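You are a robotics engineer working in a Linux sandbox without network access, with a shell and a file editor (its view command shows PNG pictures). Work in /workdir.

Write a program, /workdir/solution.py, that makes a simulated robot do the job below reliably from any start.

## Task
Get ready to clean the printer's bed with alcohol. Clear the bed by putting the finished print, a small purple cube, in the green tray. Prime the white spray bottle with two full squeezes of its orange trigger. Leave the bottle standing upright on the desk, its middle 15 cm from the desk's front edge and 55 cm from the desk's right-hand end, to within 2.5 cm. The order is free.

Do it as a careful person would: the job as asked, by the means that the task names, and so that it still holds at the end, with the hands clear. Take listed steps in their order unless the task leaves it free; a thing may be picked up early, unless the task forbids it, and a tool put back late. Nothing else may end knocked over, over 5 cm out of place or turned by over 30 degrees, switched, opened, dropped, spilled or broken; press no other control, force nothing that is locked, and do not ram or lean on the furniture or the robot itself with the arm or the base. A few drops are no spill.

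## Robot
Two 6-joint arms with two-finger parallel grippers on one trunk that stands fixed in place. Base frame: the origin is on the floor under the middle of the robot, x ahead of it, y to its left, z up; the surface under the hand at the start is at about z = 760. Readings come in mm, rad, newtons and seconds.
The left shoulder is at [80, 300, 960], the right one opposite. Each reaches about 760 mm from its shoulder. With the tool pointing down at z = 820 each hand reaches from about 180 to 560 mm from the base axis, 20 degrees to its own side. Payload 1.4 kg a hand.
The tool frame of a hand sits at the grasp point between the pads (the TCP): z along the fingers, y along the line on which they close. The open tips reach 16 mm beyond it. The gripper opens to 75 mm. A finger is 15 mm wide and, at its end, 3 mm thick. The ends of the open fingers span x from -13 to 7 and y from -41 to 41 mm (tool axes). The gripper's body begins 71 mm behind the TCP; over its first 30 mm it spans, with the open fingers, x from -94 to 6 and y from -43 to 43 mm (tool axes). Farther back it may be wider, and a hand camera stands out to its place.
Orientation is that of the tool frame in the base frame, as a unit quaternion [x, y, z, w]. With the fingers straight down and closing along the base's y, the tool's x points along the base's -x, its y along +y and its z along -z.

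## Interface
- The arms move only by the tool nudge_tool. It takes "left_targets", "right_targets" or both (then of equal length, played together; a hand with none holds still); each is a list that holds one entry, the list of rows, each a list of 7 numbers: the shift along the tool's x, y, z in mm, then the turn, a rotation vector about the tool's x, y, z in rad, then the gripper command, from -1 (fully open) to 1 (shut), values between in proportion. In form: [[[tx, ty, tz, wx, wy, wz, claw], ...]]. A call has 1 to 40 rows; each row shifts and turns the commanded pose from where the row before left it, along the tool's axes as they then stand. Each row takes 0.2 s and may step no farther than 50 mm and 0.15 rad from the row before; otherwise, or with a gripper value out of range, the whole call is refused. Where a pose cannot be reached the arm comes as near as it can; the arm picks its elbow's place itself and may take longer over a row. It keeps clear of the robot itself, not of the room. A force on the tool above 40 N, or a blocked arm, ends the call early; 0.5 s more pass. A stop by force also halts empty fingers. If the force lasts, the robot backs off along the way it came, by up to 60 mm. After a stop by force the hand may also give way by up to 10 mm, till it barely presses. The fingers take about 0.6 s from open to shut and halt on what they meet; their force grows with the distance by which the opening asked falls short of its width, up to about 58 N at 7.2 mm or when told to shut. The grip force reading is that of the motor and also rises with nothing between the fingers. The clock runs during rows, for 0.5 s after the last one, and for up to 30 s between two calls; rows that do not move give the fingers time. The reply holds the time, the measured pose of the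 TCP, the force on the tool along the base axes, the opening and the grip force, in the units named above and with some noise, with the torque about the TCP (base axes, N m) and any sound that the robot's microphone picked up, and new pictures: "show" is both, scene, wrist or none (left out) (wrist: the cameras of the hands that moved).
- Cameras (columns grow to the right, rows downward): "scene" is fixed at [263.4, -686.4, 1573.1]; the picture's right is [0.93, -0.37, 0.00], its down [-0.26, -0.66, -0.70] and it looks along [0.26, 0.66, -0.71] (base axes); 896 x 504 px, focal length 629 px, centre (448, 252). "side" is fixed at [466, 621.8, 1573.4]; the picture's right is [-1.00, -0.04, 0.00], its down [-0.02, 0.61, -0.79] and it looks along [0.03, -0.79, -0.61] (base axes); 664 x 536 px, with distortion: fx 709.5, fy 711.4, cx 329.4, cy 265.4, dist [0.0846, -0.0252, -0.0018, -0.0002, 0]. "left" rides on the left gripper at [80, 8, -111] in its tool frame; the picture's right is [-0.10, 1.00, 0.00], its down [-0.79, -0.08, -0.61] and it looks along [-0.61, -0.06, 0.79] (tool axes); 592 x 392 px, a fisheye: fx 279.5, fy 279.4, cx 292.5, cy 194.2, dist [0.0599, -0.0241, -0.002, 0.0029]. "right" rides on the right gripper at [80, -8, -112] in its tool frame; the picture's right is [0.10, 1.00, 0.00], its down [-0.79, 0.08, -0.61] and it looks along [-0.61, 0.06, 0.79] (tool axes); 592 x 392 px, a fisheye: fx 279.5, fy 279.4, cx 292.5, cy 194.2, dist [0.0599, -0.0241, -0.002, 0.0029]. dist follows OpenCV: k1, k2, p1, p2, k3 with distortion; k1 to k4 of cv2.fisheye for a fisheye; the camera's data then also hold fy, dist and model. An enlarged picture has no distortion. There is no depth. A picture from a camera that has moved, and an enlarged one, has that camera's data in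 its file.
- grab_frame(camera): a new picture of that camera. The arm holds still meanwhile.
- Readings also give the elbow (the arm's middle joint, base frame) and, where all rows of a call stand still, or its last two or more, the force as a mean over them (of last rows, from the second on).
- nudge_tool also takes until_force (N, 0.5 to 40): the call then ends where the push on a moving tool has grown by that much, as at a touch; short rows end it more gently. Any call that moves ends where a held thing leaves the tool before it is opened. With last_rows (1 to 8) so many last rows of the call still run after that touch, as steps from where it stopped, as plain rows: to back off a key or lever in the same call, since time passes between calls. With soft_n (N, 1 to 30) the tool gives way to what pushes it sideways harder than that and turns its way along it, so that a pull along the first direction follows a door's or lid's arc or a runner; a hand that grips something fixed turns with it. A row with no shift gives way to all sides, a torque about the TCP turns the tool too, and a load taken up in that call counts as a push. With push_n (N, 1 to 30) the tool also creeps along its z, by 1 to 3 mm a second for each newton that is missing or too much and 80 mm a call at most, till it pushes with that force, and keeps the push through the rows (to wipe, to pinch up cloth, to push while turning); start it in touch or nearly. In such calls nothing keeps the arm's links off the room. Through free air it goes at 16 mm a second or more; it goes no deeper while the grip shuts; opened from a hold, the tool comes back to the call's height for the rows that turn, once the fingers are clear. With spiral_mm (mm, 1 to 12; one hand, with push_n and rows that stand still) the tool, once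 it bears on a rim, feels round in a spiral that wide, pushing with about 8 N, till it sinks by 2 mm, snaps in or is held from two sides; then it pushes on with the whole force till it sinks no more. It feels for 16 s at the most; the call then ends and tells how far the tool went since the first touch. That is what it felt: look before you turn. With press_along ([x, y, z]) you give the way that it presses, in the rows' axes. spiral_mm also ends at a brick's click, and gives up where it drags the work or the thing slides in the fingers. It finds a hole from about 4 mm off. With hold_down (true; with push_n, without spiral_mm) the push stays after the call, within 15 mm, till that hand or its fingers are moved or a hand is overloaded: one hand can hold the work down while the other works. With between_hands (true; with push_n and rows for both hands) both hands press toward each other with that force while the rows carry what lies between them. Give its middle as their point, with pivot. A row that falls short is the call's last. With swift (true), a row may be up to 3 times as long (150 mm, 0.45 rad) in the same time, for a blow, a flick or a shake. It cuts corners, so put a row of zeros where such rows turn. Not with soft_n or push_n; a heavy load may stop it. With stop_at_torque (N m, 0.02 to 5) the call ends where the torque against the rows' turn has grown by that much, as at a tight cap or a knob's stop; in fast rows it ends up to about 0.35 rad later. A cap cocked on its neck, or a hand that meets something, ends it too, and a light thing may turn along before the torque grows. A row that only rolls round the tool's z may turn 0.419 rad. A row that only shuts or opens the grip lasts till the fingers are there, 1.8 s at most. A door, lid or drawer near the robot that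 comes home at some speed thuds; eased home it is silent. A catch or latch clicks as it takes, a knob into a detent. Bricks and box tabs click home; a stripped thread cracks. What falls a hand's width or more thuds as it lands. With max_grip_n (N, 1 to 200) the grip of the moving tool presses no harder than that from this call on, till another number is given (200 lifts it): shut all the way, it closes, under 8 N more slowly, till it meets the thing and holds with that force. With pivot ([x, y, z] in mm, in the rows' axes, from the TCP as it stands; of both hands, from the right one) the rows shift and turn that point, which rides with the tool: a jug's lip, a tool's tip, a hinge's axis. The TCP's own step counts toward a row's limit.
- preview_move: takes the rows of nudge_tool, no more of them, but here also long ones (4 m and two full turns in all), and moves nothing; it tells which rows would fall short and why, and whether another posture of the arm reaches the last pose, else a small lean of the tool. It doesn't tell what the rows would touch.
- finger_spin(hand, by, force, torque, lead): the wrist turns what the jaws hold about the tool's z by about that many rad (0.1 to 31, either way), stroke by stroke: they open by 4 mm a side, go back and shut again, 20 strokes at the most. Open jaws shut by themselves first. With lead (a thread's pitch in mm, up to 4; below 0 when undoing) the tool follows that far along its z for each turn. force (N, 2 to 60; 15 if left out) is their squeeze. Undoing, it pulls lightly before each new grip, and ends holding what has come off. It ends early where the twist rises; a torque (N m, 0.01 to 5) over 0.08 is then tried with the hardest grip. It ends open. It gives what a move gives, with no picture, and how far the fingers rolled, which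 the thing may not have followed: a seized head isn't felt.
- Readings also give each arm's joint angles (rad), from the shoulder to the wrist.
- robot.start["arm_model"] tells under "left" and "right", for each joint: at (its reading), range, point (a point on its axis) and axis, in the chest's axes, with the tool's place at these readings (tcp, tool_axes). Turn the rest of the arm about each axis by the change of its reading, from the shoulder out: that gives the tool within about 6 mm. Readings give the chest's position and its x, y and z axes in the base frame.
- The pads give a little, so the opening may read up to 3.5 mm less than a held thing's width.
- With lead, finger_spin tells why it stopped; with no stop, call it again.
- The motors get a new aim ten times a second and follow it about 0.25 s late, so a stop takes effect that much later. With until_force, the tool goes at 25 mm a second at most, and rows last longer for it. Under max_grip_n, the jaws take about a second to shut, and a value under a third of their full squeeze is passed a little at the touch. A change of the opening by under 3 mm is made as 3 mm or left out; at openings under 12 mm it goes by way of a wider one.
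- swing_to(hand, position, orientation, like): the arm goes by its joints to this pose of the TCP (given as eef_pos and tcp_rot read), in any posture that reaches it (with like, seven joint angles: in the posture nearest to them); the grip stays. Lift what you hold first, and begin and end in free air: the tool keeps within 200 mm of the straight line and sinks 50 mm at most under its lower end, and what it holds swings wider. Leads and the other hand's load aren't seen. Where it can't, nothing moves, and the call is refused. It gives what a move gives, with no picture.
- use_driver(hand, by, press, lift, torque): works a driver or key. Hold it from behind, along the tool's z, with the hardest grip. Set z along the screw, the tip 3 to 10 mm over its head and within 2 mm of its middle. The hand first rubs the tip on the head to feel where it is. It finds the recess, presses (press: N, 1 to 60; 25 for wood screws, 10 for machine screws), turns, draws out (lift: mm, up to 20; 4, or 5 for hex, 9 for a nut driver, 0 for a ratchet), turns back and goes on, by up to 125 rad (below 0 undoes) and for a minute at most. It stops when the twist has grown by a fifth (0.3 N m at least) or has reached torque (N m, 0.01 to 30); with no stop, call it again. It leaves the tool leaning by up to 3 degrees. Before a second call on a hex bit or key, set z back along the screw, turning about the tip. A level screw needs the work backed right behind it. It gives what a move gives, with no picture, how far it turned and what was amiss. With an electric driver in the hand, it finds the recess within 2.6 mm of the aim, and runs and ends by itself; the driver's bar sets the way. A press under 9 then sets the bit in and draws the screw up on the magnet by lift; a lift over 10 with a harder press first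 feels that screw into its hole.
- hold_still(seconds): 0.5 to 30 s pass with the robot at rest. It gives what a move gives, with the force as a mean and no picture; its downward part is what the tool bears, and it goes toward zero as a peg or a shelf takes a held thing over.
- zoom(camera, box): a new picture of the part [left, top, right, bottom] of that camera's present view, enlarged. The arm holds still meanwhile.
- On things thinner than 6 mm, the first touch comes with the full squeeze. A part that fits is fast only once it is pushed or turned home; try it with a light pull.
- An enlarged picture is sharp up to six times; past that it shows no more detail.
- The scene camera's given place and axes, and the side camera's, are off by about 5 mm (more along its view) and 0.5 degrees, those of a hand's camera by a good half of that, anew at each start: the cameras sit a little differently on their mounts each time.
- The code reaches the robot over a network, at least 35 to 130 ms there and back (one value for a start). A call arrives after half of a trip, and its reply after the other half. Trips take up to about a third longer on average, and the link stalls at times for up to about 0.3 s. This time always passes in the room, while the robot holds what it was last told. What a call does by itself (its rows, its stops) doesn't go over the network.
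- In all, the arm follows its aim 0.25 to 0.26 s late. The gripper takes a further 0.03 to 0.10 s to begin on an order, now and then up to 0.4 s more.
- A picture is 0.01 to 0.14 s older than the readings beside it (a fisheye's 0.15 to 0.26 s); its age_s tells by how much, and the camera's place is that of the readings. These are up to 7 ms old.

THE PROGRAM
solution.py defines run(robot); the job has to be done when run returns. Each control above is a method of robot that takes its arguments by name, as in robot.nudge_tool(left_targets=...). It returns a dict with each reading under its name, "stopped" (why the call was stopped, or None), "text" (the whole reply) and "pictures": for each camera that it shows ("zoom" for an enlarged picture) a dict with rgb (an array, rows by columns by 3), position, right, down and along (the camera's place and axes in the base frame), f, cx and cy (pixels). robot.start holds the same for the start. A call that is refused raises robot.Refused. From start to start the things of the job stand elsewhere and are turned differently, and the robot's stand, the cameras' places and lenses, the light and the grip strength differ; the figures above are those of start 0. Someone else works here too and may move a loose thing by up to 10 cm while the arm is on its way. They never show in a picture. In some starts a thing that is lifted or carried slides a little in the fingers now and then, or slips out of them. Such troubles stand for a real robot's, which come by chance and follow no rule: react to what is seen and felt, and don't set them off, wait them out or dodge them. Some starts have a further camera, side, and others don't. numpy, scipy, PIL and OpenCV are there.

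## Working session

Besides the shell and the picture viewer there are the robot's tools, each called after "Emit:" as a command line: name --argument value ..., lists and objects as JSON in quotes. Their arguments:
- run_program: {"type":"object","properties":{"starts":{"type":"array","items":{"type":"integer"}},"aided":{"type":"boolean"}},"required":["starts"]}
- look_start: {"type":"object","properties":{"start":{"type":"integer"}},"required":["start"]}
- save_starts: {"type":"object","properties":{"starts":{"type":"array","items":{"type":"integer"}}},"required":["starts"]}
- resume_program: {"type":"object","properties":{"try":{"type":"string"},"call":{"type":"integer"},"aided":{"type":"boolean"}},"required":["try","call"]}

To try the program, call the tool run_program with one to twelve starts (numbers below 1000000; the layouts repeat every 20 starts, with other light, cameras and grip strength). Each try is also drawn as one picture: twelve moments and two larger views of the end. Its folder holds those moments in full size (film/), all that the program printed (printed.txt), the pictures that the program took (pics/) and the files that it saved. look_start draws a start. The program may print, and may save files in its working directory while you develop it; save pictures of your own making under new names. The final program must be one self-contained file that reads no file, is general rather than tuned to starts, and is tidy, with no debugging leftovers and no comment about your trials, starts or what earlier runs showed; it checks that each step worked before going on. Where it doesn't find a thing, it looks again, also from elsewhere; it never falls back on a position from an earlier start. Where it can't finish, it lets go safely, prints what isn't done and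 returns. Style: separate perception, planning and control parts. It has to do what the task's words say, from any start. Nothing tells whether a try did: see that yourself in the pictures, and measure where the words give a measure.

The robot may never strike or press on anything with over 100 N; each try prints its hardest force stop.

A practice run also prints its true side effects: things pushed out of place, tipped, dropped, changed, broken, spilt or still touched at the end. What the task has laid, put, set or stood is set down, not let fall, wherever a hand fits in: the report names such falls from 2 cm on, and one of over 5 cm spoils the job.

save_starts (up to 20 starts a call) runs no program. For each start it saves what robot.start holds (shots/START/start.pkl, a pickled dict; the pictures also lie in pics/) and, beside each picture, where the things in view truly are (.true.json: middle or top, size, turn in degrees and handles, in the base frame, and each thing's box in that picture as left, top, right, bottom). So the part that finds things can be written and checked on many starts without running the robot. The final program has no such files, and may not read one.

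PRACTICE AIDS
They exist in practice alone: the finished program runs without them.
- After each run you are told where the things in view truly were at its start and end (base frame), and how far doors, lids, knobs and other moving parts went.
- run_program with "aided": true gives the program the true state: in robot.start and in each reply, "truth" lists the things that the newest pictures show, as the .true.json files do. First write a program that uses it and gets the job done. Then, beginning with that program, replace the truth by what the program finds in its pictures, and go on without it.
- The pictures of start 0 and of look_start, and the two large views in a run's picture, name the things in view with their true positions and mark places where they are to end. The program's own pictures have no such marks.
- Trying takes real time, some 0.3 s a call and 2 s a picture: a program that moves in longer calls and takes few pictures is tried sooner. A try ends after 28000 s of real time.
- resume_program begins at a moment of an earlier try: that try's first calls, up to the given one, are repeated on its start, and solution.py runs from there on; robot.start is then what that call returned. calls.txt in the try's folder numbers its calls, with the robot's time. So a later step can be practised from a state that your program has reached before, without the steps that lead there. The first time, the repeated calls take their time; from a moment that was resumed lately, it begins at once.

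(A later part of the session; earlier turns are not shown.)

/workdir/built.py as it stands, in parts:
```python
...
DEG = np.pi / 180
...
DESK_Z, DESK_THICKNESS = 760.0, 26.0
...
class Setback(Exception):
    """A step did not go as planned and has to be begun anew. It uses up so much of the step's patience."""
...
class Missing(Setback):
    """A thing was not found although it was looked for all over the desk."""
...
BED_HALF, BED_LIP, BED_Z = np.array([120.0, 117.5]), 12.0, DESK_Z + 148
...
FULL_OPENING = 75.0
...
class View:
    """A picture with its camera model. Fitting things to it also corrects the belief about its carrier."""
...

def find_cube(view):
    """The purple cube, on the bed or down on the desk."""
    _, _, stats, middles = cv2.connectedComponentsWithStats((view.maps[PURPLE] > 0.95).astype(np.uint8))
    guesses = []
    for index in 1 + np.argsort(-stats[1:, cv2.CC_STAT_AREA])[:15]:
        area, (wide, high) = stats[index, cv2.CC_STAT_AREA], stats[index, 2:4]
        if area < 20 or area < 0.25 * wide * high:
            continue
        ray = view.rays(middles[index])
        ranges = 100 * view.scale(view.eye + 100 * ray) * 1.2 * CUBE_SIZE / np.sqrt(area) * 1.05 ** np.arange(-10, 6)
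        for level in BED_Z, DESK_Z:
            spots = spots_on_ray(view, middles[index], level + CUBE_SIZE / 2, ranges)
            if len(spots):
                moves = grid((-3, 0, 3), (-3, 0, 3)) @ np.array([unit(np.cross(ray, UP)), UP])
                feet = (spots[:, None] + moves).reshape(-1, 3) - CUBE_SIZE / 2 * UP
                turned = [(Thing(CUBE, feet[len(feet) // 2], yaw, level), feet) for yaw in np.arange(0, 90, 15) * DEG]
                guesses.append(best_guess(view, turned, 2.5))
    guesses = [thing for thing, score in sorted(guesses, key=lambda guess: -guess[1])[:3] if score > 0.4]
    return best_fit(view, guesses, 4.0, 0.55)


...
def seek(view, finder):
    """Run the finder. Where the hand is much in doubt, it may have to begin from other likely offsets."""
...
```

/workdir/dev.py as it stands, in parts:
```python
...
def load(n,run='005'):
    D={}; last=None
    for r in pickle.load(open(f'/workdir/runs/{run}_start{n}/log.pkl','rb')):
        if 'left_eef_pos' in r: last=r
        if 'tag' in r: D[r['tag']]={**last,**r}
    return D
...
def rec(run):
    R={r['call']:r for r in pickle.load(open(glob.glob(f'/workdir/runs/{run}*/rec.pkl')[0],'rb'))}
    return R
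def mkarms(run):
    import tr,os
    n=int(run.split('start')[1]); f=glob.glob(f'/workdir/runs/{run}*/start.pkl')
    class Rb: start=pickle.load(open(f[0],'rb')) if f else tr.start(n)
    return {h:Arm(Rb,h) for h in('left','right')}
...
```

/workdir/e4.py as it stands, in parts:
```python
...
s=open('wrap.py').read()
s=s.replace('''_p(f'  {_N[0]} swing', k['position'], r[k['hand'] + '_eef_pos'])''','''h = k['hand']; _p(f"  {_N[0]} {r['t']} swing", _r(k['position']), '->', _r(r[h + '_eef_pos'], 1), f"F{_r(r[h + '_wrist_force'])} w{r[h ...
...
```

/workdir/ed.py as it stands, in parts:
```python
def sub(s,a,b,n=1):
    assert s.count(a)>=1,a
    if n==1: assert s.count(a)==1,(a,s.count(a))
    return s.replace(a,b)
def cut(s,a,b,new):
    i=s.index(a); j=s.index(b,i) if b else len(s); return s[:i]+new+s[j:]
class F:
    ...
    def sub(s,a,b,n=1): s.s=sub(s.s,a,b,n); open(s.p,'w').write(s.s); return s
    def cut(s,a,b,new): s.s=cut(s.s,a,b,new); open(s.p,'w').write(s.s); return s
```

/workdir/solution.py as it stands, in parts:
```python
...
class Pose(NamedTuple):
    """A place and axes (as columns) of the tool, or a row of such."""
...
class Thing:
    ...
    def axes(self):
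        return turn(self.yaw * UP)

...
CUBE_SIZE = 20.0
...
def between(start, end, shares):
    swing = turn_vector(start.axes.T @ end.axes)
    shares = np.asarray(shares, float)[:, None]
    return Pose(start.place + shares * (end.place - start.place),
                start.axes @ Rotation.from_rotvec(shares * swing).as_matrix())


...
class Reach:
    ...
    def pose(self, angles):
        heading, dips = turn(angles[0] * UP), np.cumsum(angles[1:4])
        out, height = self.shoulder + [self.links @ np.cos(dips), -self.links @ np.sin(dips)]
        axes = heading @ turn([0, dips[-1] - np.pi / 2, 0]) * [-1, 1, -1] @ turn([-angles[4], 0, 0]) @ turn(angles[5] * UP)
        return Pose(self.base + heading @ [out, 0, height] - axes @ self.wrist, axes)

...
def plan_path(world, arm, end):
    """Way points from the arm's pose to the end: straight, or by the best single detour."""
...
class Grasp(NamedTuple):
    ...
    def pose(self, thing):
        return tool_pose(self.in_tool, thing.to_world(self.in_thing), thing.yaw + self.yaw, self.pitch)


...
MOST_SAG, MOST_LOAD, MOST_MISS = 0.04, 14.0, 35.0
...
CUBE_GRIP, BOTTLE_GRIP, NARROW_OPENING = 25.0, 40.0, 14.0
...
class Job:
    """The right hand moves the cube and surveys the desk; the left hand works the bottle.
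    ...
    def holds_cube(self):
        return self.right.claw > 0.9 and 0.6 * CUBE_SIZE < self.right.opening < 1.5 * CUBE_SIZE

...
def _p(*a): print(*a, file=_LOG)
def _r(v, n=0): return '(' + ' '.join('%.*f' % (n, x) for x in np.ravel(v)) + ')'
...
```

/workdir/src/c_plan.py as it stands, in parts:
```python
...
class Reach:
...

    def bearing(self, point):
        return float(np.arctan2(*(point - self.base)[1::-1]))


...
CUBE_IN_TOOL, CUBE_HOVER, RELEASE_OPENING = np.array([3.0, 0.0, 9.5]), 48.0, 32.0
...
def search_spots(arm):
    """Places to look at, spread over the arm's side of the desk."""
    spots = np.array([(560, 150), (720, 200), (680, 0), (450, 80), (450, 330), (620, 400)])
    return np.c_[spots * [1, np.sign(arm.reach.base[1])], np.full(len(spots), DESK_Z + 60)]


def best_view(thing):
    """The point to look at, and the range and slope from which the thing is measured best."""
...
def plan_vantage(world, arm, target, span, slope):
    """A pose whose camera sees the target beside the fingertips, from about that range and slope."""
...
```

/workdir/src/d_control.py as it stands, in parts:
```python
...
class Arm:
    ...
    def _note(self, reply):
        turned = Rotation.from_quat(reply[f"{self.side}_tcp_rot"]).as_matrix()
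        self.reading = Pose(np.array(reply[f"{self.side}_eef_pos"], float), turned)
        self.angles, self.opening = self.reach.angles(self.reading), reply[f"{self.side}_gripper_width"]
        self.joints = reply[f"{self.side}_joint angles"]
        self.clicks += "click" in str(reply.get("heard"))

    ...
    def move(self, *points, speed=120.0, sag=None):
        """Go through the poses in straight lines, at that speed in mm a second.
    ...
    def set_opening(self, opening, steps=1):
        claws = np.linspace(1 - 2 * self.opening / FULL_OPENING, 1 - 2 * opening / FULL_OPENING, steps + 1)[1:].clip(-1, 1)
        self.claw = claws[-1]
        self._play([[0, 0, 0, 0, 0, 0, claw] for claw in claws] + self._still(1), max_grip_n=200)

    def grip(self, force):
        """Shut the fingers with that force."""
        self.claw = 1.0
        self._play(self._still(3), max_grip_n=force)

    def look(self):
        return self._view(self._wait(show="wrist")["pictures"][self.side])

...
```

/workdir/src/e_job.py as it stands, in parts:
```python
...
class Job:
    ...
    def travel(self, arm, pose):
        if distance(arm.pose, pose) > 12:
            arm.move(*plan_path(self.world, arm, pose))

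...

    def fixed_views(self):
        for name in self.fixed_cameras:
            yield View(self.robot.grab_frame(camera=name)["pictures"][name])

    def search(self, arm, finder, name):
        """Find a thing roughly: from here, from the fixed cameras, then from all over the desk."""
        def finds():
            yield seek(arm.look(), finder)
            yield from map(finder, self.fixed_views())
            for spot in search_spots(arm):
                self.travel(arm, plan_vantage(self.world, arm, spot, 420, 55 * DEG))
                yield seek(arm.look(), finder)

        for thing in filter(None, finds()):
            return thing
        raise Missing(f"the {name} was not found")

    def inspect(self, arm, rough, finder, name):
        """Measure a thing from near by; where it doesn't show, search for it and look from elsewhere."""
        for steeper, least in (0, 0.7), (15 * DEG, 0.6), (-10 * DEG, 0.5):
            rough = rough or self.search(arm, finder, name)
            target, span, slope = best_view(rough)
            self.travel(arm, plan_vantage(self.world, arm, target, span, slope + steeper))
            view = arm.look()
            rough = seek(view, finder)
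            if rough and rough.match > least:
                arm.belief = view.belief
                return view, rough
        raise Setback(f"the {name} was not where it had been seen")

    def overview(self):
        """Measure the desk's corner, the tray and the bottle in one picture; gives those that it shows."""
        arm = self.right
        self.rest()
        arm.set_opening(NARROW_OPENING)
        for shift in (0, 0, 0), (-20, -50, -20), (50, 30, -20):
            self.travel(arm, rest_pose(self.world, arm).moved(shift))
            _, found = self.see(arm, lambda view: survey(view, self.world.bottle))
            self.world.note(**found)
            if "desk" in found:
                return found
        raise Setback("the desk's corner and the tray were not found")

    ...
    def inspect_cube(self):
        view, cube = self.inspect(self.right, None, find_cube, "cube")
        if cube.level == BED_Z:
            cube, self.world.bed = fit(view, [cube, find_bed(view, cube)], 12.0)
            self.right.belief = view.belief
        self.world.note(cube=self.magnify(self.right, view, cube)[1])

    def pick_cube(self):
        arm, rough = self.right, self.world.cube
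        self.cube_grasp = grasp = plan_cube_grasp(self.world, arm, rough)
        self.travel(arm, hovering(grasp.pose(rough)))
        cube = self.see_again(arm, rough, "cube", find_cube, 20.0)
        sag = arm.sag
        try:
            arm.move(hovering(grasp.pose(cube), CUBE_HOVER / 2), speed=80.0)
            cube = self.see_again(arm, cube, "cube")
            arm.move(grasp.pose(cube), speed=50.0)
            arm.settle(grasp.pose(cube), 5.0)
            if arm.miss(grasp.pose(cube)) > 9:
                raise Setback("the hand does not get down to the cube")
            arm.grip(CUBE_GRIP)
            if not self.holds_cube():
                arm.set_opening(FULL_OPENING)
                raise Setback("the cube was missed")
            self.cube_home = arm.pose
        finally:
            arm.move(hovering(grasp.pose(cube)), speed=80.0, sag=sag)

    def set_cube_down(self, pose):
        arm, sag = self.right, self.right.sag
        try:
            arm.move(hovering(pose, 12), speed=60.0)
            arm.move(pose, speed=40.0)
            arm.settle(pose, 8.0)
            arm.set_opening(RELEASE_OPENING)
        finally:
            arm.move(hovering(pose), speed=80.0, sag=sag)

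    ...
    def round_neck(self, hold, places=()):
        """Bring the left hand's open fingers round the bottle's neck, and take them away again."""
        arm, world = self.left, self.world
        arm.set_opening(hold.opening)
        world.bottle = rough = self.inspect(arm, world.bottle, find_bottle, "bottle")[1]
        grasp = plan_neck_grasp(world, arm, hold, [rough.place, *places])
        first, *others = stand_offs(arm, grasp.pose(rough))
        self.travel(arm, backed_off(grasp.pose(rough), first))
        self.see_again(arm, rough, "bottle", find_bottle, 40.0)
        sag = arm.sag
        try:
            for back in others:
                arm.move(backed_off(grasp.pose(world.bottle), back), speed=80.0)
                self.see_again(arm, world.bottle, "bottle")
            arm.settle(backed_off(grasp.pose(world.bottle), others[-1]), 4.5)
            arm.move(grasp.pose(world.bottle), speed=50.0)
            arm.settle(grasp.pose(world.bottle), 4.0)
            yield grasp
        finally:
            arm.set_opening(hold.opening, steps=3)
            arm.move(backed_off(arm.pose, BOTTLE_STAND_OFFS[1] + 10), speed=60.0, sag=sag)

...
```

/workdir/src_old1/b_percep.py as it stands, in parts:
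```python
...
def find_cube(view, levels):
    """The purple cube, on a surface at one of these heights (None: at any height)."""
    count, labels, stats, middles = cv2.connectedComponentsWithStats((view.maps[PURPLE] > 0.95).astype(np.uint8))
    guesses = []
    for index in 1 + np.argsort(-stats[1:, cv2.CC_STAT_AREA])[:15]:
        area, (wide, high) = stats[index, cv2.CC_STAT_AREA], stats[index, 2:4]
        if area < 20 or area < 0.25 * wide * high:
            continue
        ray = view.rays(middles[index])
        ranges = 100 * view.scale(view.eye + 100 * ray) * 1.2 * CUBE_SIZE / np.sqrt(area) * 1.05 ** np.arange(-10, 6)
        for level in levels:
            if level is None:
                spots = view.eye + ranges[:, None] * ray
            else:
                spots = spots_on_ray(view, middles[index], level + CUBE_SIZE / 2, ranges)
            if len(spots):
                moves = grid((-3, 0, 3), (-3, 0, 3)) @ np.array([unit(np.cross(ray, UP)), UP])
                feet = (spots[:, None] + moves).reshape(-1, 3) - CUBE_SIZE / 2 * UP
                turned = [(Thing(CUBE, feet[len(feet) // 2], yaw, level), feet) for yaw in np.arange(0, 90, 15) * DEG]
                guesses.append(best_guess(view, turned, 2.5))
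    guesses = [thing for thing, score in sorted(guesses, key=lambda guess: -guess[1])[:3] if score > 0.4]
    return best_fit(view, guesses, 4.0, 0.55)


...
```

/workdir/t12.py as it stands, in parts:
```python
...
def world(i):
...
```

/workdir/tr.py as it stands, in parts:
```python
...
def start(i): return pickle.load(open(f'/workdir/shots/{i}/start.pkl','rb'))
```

View /tmp/v.png

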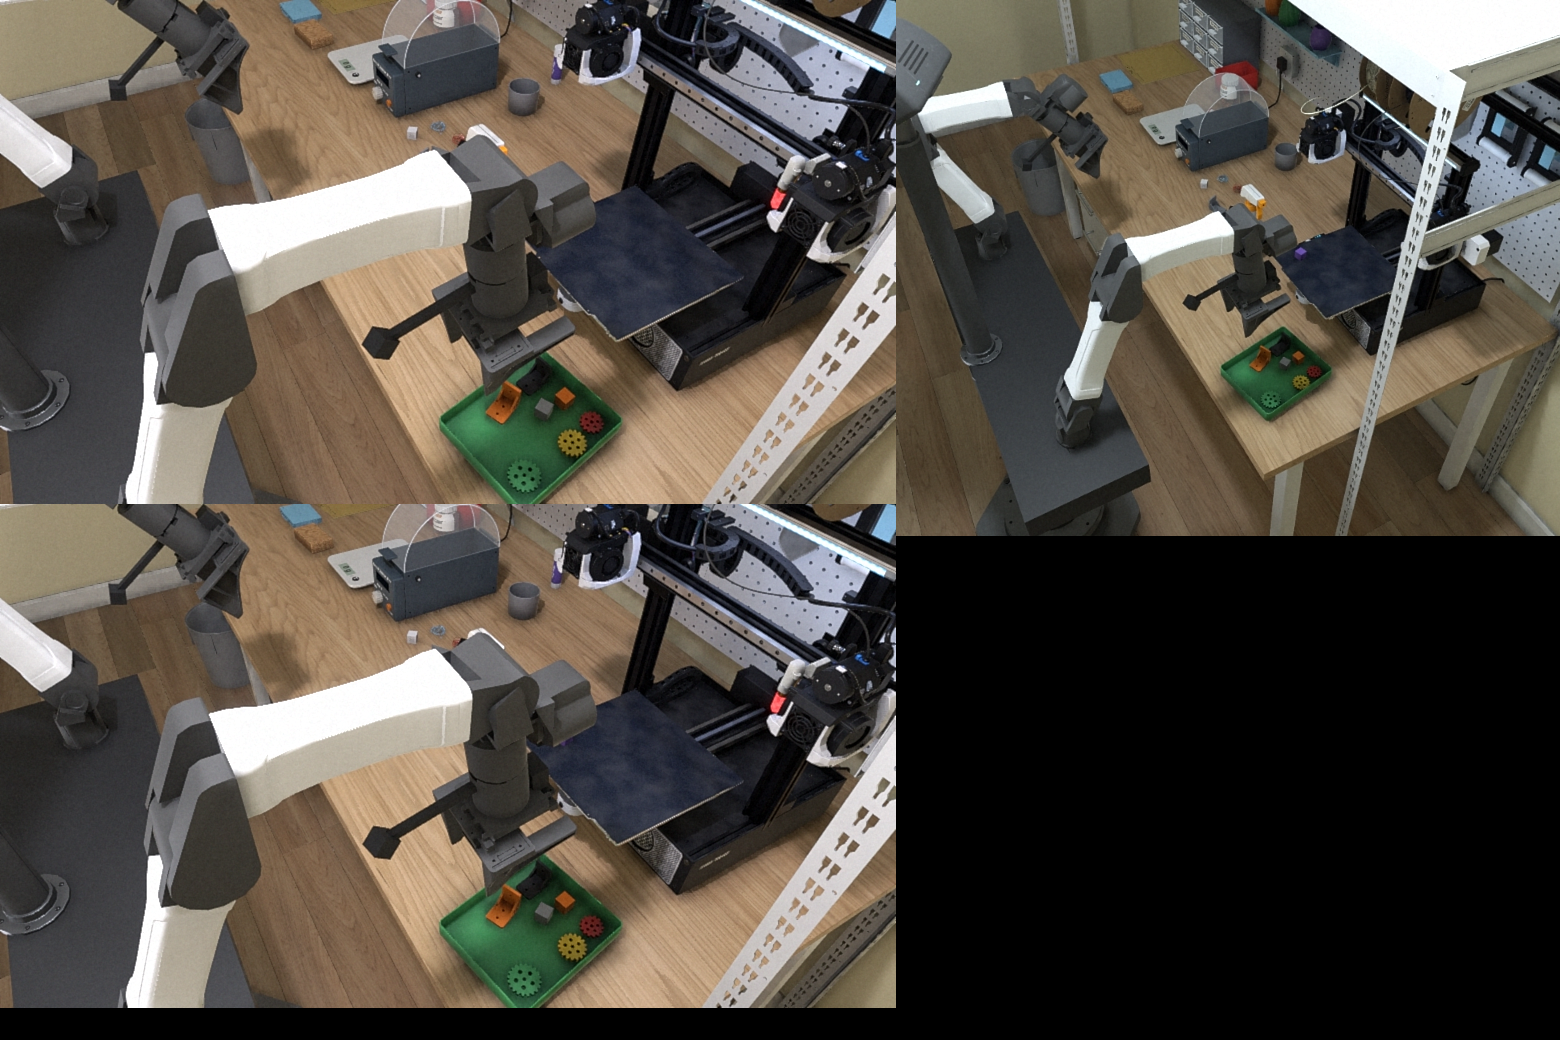

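```bash
cd /workdir && cat > t51.py <<'EOF'
from dev import *
R=rec('022_start24'); A=mkarms('022_start24'); a=A['left']
print(np.round(a.reach.limits,3))
st=pickle.load(open('runs/022_start24/start.pkl','rb')); print(st['arm_model']['left']['range'])
for n in range(88,98):
    r=R[n]; a._note(r); print(n,r['name'],np.round(a.angles,3),r['left_joint angles'])
print(R[95]['text'][:600]); print(R[96]['text'][:900])
EOF
python t51.py; cat runs/0{1,2}*/dbg.txt | grep -o "bed(.*) y[-0-9]* m[0-9.]* err([^)]*) y[-0-9]*" | sed 's/.* m/m/' | tail -70 | tr '\n' ';'; sed -n 1,60p src/a_head.py
```

```text
[[-2.574  3.029]
 [-3.107  0.489]
 [-0.205  2.814]
 [-1.296  1.776]
 [-1.536  1.536]
 [-2.05   2.069]]
[[-2.58309, 3.01942], [-1.53589, 2.05949], [0.0, 0.0], [0.03491, 3.05433], [-1.53589, 1.53589], [0.03491, 3.10669], [-2.05949, 2.05949]]
88 swing_to [-0.205 -1.12   2.159 -1.028  0.068 -0.045] [0.206, 0.449, 0.0, 2.402, -1.269, 1.639, 0.044]
89 swing_to [-0.204 -1.152  2.159 -1.003  0.061 -0.05 ] [0.204, 0.417, 0.0, 2.4, -1.241, 1.632, 0.051]
90 swing_to [-0.253 -1.143  2.143 -1.     0.115 -0.054] [0.255, 0.426, 0.0, 2.384, -1.239, 1.686, 0.054]
91 swing_to [-0.255 -1.084  2.134 -1.099  0.119 -0.049] [0.255, 0.485, 0.0, 2.375, -1.339, 1.686, 0.051]
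92 swing_to [-0.251 -1.079  2.135 -1.106  0.116 -0.05 ] [0.251, 0.49, 0.0, 2.375, -1.344, 1.686, 0.051]
93 swing_to [-0.246 -1.08   2.135 -1.103  0.109 -0.054] [0.248, 0.49, 0.0, 2.375, -1.342, 1.682, 0.054]
94 swing_to [-0.255 -1.076  2.135 -1.107  0.123 -0.056] [0.253, 0.492, 0.0, 2.375, -1.344, 1.689, 0.056]
95 swing_to [-0.253 -1.076  2.136 -1.104  0.114 -0.053] [0.253, 0.492, 0.0, 2.375, -1.342, 1.686, 0.052]
96 nudge_tool [-0.251 -1.08   2.135 -1.102  0.119 -0.054] [0.251, 0.49, 0.0, 2.375, -1.344, 1.689, 0.054]
97 swing_to [-0.249 -1.08   2.136 -1.103  0.121 -0.055] [0.25, 0.49, 0.0, 2.375, -1.342, 1.695, 0.054]
t: 138.9
left_eef_pos: [557.6, 188.2, 939.3]
left_tcp_rot: [0.028, 0.691, -0.071, 0.719]
left_wrist_force: [0.0, -0.1, 2.6]
left_torque: [-0.14, 0.0, 0.06]
left_gripper_width: 33.3
left_gripper_force: 34.4
left_joint angles: [0.253, 0.492, 0.0, 2.375, -1.342, 1.686, 0.052]
left_elbow: [200.1, 264.0, 1193.1]
right_eef_pos: [394.1, -189.7, 1022.0]
right_tcp_rot: [-0.03, 0.985, 0.005, 0.168]
right_wrist_force: [2.8, 0.3, 0.1]
right_torque: [0.04, 0.03, 0.04]
right_gripper_width: 14.0
right_gripper_force: 0.1
right_joint angles: [0.33, 0.176, 0.0, 1.463, 1.176, 1.658, 0.253]
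right_elbow: [123.0, -
t: 140.3
left_eef_pos: [558.1, 190.0, 941.0]
left_tcp_rot: [0.025, 0.69, -0.069, 0.72]
left_wrist_force: [0.1, 0.0, 1.2]
left_mean force: [-0.39, 0.24, 0.92]
left_torque: [-0.01, 0.06, -0.02]
left_gripper_width: 38.4
left_gripper_force: 0.6
left_joint angles: [0.251, 0.49, 0.0, 2.375, -1.344, 1.689, 0.054]
left_elbow: [200.1, 264.0, 1193.1]
left hand out of reach, approached as far as the arm can: row 1 (row 1: the arm can't take that pose from this posture; short by 0.0 mm and 0.087 rad)
right_eef_pos: [394.1, -189.6, 1022.0]
right_tcp_rot: [-0.03, 0.985, 0.005, 0.168]
right_wrist_force: [2.0, 1.2, 1.0]
right_mean force: [2.19, 0.36, 0.95]
right_torque: [-0.01, 0.05, 0.05]
right_gripper_width: 14.0
right_gripper_force: 0.1
right_joint angles: [0.33, 0.176, 0.0, 1.463, 1.176, 1.658, 0.253]
right_elbow: [123.0, -278.8, 1220.1]
left joints allow a turn about the tool's z of: [1.92, -1.745]
m0.00 err(7 1 0) y0;m0.56 err(2 1 0) y0;m0.00 err(13 4 0) y0;m0.67 err(7 6 0) y0;m0.00 err(0 -4 0) y0;m0.60 err(5 -3 0) y0;m0.00 err(24 -11 0) y0;m0.64 err(14 -7 0) y0;m0.00 err(23 -10 0) y0;m0.64 err(14 -3 0) y-0;m0.00 err(26 -9 0) y0;m0.66 err(11 -4 0) y-0;m0.59 err(4 -4 0) y-0;m0.62 err(2 5 0) y0;m0.72 err(5 4 0) y0;m0.38 err(28 8 0) y0;m0.61 err(5 5 0) y-0;m0.52 err(1 1 0) y0;m0.52 err(1 -7 0) y0;m0.41 err(27 -3 0) y0;m0.57 err(3 -0 0) y-0;m0.55 err(-12 7 0) y0;m0.57 err(-15 8 0) y0;m0.61 err(-14 8 0) y0;m0.60 err(-16 9 0) y0;m0.62 err(-13 7 0) y-0;m0.59 err(5 4 0) y-0;m0.60 err(-1 -6 0) y-0;m0.62 err(6 2 0) y0;m0.64 err(4 -0 0) y-0;m0.58 err(7 -2 0) y0;m0.55 err(-8 23 0) y-0;m0.59 err(-0 -5 0) y-0;m0.74 err(5 2 0) y-0;m0.69 err(-2 -11 0) y0;m0.80 err(14 4 0) y0;m0.81 err(5 -8 0) y-0;m0.58 err(3 1 0) y0;m0.59 err(1 2 0) y-0;m0.65 err(4 -0 0) y-0;m0.60 err(-4 -3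 0) y0;m0.72 err(4 4 0) y0;m0.76 err(5 4 0) y0;m0.73 err(5 -3 0) y-0;m0.61 err(7 5 0) y-0;m0.55 err(-4 5 0) y0;m0.63 err(3 1 0) y-0;m0.65 err(-4 -5 0) y0;m0.70 err(-3 -4 0) y0;m0.62 err(-2 2 0) y0;m0.65 err(10 3 0) y0;m0.56 err(-2 2 0) y-0;m0.62 err(-3 -6 0) y0;m0.65 err(3 -1 0) y-0;m0.65 err(9 -3 0) y0;m0.72 err(-3 -3 0) y0;m0.67 err(4 0 0) y0;m0.74 err(2 1 -0) y-0;m0.70 err(4 -1 0) y-0;m0.69 err(4 1 0) y-0;m0.63 err(10 2 0) y0;m0.70 err(10 2 0) y0;m0.64 err(4 -2 0) y-0;"""Clear the printer's bed, stand the spray bottle in its place and prime it.

Lengths are in mm and angles in rad, in the robot's base frame unless stated.
The parts below are: shapes, perception, planning, control and the job itself.
"""
from contextlib import contextmanager, suppress
from dataclasses import dataclass, replace
from typing import Callable, NamedTuple

import cv2
import numpy as np
from scipy import ndimage
from scipy.linalg import sqrtm
from scipy.spatial import ConvexHull
from scipy.spatial.transform import Rotation

DEG = np.pi / 180
UP = np.array([0.0, 0.0, 1.0])

DESK_Z, DESK_THICKNESS = 760.0, 26.0
GOAL_FROM_FRONT, GOAL_FROM_RIGHT, GOAL_TOLERANCE = 150.0, 550.0, 25.0
SQUEEZES = 2


class Setback(Exception):
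    """A step did not go as planned and has to be begun anew. It uses up so much of the step's patience."""
    cost = 1


class Missing(Setback):
    """A thing was not found although it was looked for all over the desk."""
    cost = 4


# =============================================================================
# Shapes: the sizes of the things and of the hand, as convex parts
# =============================================================================

def turn(vector):
    return cv2.Rodrigues(np.asarray(vector, float))[0]


def turn_vector(matrix):
    return Rotation.from_matrix(matrix).as_rotvec()


def unit(vectors):
    return vectors / (np.linalg.norm(vectors, axis=-1, keepdims=True) + 1e-12)


def wrap(angle, period=2 * np.pi):
    return (angle + period / 2) % period - period / 2


def grid(*axes):
    return np.stack(np.meshgrid(*axes, indexing="ij"), -1).reshape(-1, len(axes)).astype(float)


def lathe(*rings):
    """Corners of an upright body from its rings: height, middle's x, half length, half width."""
```

```bash
cd /workdir && cat ed.py && cp -r src src_old5 && cat > e1.py <<'EOF'
from ed import F
b,c,d,e=F('b'),F('c'),F('d'),F('e')
b.sub('''def find_cube(view):
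    """The purple cube, on the bed or down on the desk."""''','''def find_cube(view, levels=(BED_Z, DESK_Z)):
    """The purple cube, on the bed or down on the desk."""''')
b.sub("for level in BED_Z, DESK_Z:","for level in levels:")
c.sub('''    def bearing(self, point):''','''    def covers(self, point):
        """Whether the point is near enough for the hand to get to it, pointing level."""
        return np.linalg.norm((point - self.base)[:2]) < self.shoulder[0] + self.links.sum() + np.linalg.norm(self.wrist) + 30

    def bearing(self, point):''')
d.sub('''    def grip(self, force):''','''    def let_go(self, opening):
        """Open the fingers. A setback must not leave that half done."""
        with suppress(Setback):
            return self.set_opening(opening, steps=3)
        self.set_opening(opening)

    def grip(self, force):''')
e.cut('''    def fixed_views(self):''','''    def overview(self):''','''    def fixed_views(self):
        for name in self.fixed_cameras:
            yield View(self.robot.grab_frame(camera=name)["pictures"][name])

    def sightings(self, arm, known, finder):
        """Where a thing may be: as last known, as seen from here, from the fixed cameras and from all over the desk."""
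        yield known
        yield seek(arm.look(), finder)
        yield from map(finder, self.fixed_views())
        for spot in search_spots(arm):
            self.travel(arm, plan_vantage(self.world, arm, spot, 420, 55 * DEG))
            yield seek(arm.look(), finder)

    def inspect(self, arm, known, finder, name):
        """Measure a thing from near by; where it shows badly, look again from another height."""
        for thing in self.sightings(arm, known, finder):
            for steeper, least in (0, 0.7), (15 * DEG, 0.6), (-10 * DEG, 0.5):
                if not thing or not arm.reach.covers(thing.place):
                    break
                target, span, slope = best_view(thing)
                self.travel(arm, plan_vantage(self.world, arm, target, span, slope + steeper))
                view = arm.look()
                thing = seek(view, finder)
                if thing and thing.match > least:
                    arm.belief = view.belief
                    return view, thing
        raise Missing(f"the {name} was not found within reach")

''')
e.sub('''        view, cube = self.inspect(self.right, None, find_cube, "cube")
''','''        finder = find_cube if self.world.bed else lambda view: find_cube(view, [BED_Z])
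        view, cube = self.inspect(self.right, self.world.cube, finder, "cube")
''')
e.sub('''                arm.set_opening(FULL_OPENING)
                raise Setback("the cube was missed")
            self.cube_home = arm.pose
''','''                arm.let_go(FULL_OPENING)
                raise Setback("the cube was missed")
            self.cube_home, self.world.cube = arm.pose, None
''')
e.sub('''            arm.set_opening(RELEASE_OPENING)
''','''            arm.let_go(RELEASE_OPENING)
''')
e.sub('''            arm.set_opening(hold.opening, steps=3)
            arm.move(backed''','''            arm.let_go(hold.opening)
            arm.move(backed''')
EOF
python e1.py; grep -n "def overview" src/e_job.py; python - <<'EOF'
import sys; sys.path.insert(0,'/workdir')
from dev import *
A=mkarms('022_start24'); r=A['left'].reach; print(r.shoulder,r.links,r.wrist, r.shoulder[0]+r.links.sum()+np.linalg.norm(r.wrist)+30)
EOF
```

```text
def sub(s,a,b,n=1):
    assert s.count(a)>=1,a
    if n==1: assert s.count(a)==1,(a,s.count(a))
    return s.replace(a,b)
def cut(s,a,b,new):
    i=s.index(a); j=s.index(b,i) if b else len(s); return s[:i]+new+s[j:]
class F:
    def __init__(s,k): import glob; s.p=glob.glob(f'/workdir/src/{k}*.py')[0]; s.s=open(s.p).read()
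    def sub(s,a,b,n=1): s.s=sub(s.s,a,b,n); open(s.p,'w').write(s.s); return s
    def cut(s,a,b,new): s.s=cut(s.s,a,b,new); open(s.p,'w').write(s.s); return s
113:    def overview(self):
[20.00025 40.9    ] [264.0356226  252.21167697  74.02229736] [-4.39763888e+01 -1.94670712e-02 -1.66328334e+02] 812.3135557857513
```

```bash
cd /workdir && cat > e2.py <<'EOF'
from ed import F
c,d,e=F('c'),F('d'),F('e')
d.sub('''        """Sink to the pose and hand the load over to what is below."""
''','''        """Sink to the pose and hand the load over to what is below. Fingers that have lost it stay up."""
        if self.opening < EMPTY_OPENING:
            pose, self.load = self.pose, 0.0
''')
d.sub("MOST_SAG, MOST_LOAD, MOST_MISS = 0.04, 14.0, 35.0","MOST_SAG, MOST_LOAD, MOST_MISS, EMPTY_OPENING = 0.04, 14.0, 35.0, 10.0")
c.sub('''    spots, room = spots[room > 0.4''','''    if room.max() < CUBE_SIZE / 2:
        raise Setback("the tray shows no room for the cube")
    spots, room = spots[room > 0.4''')
e.sub("except (Setback, self.robot.Refused) as setback:","except (Setback, self.robot.Refused, np.linalg.LinAlgError) as setback:")
EOF
python e2.py; cat mk.sh; cat > drop.py <<'EOF'

# ---- dev test: lose the cube once on its way ----
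_tv = Job.travel; _D = [0]
def _tv2(s, arm, pose):
    if arm is s.right and s.holds_cube() and not _D[0]:
        _D[0] = 1; pts = plan_path(s.world, arm, pose); a = arm.pose
        share = [0.15, 0.35, 0.5, 0.65][int(abs(a.place[1])) % 4]
        mid = between(a, pts[0], [share]); arm.move(Pose(mid.place[0], mid.axes[0])); _p('## DROP at', _r(arm.pose.place), share)
        arm.set_opening(30.0); arm.grip(CUBE_GRIP)
    return _tv(s, arm, pose)
Job.travel = _tv2
def _skip(s): return True
Job.prime_bottle = Job.place_bottle = _skip
EOF
./mk.sh; cat drop.py >> solution.py; python -c "import solution"; cat runs/0{1,2}*/dbg.txt | grep -c plan_cube_drop
```

```text
#!/bin/bash
# mk.sh [final]
cd /workdir; if [ "$1" = final ]; then cat src/[a-e]*.py > solution.py; else cat src/[a-e]*.py wrap.py > solution.py; fi; python -m py_compile solution.py && wc -l solution.py
1715 solution.py
37
```

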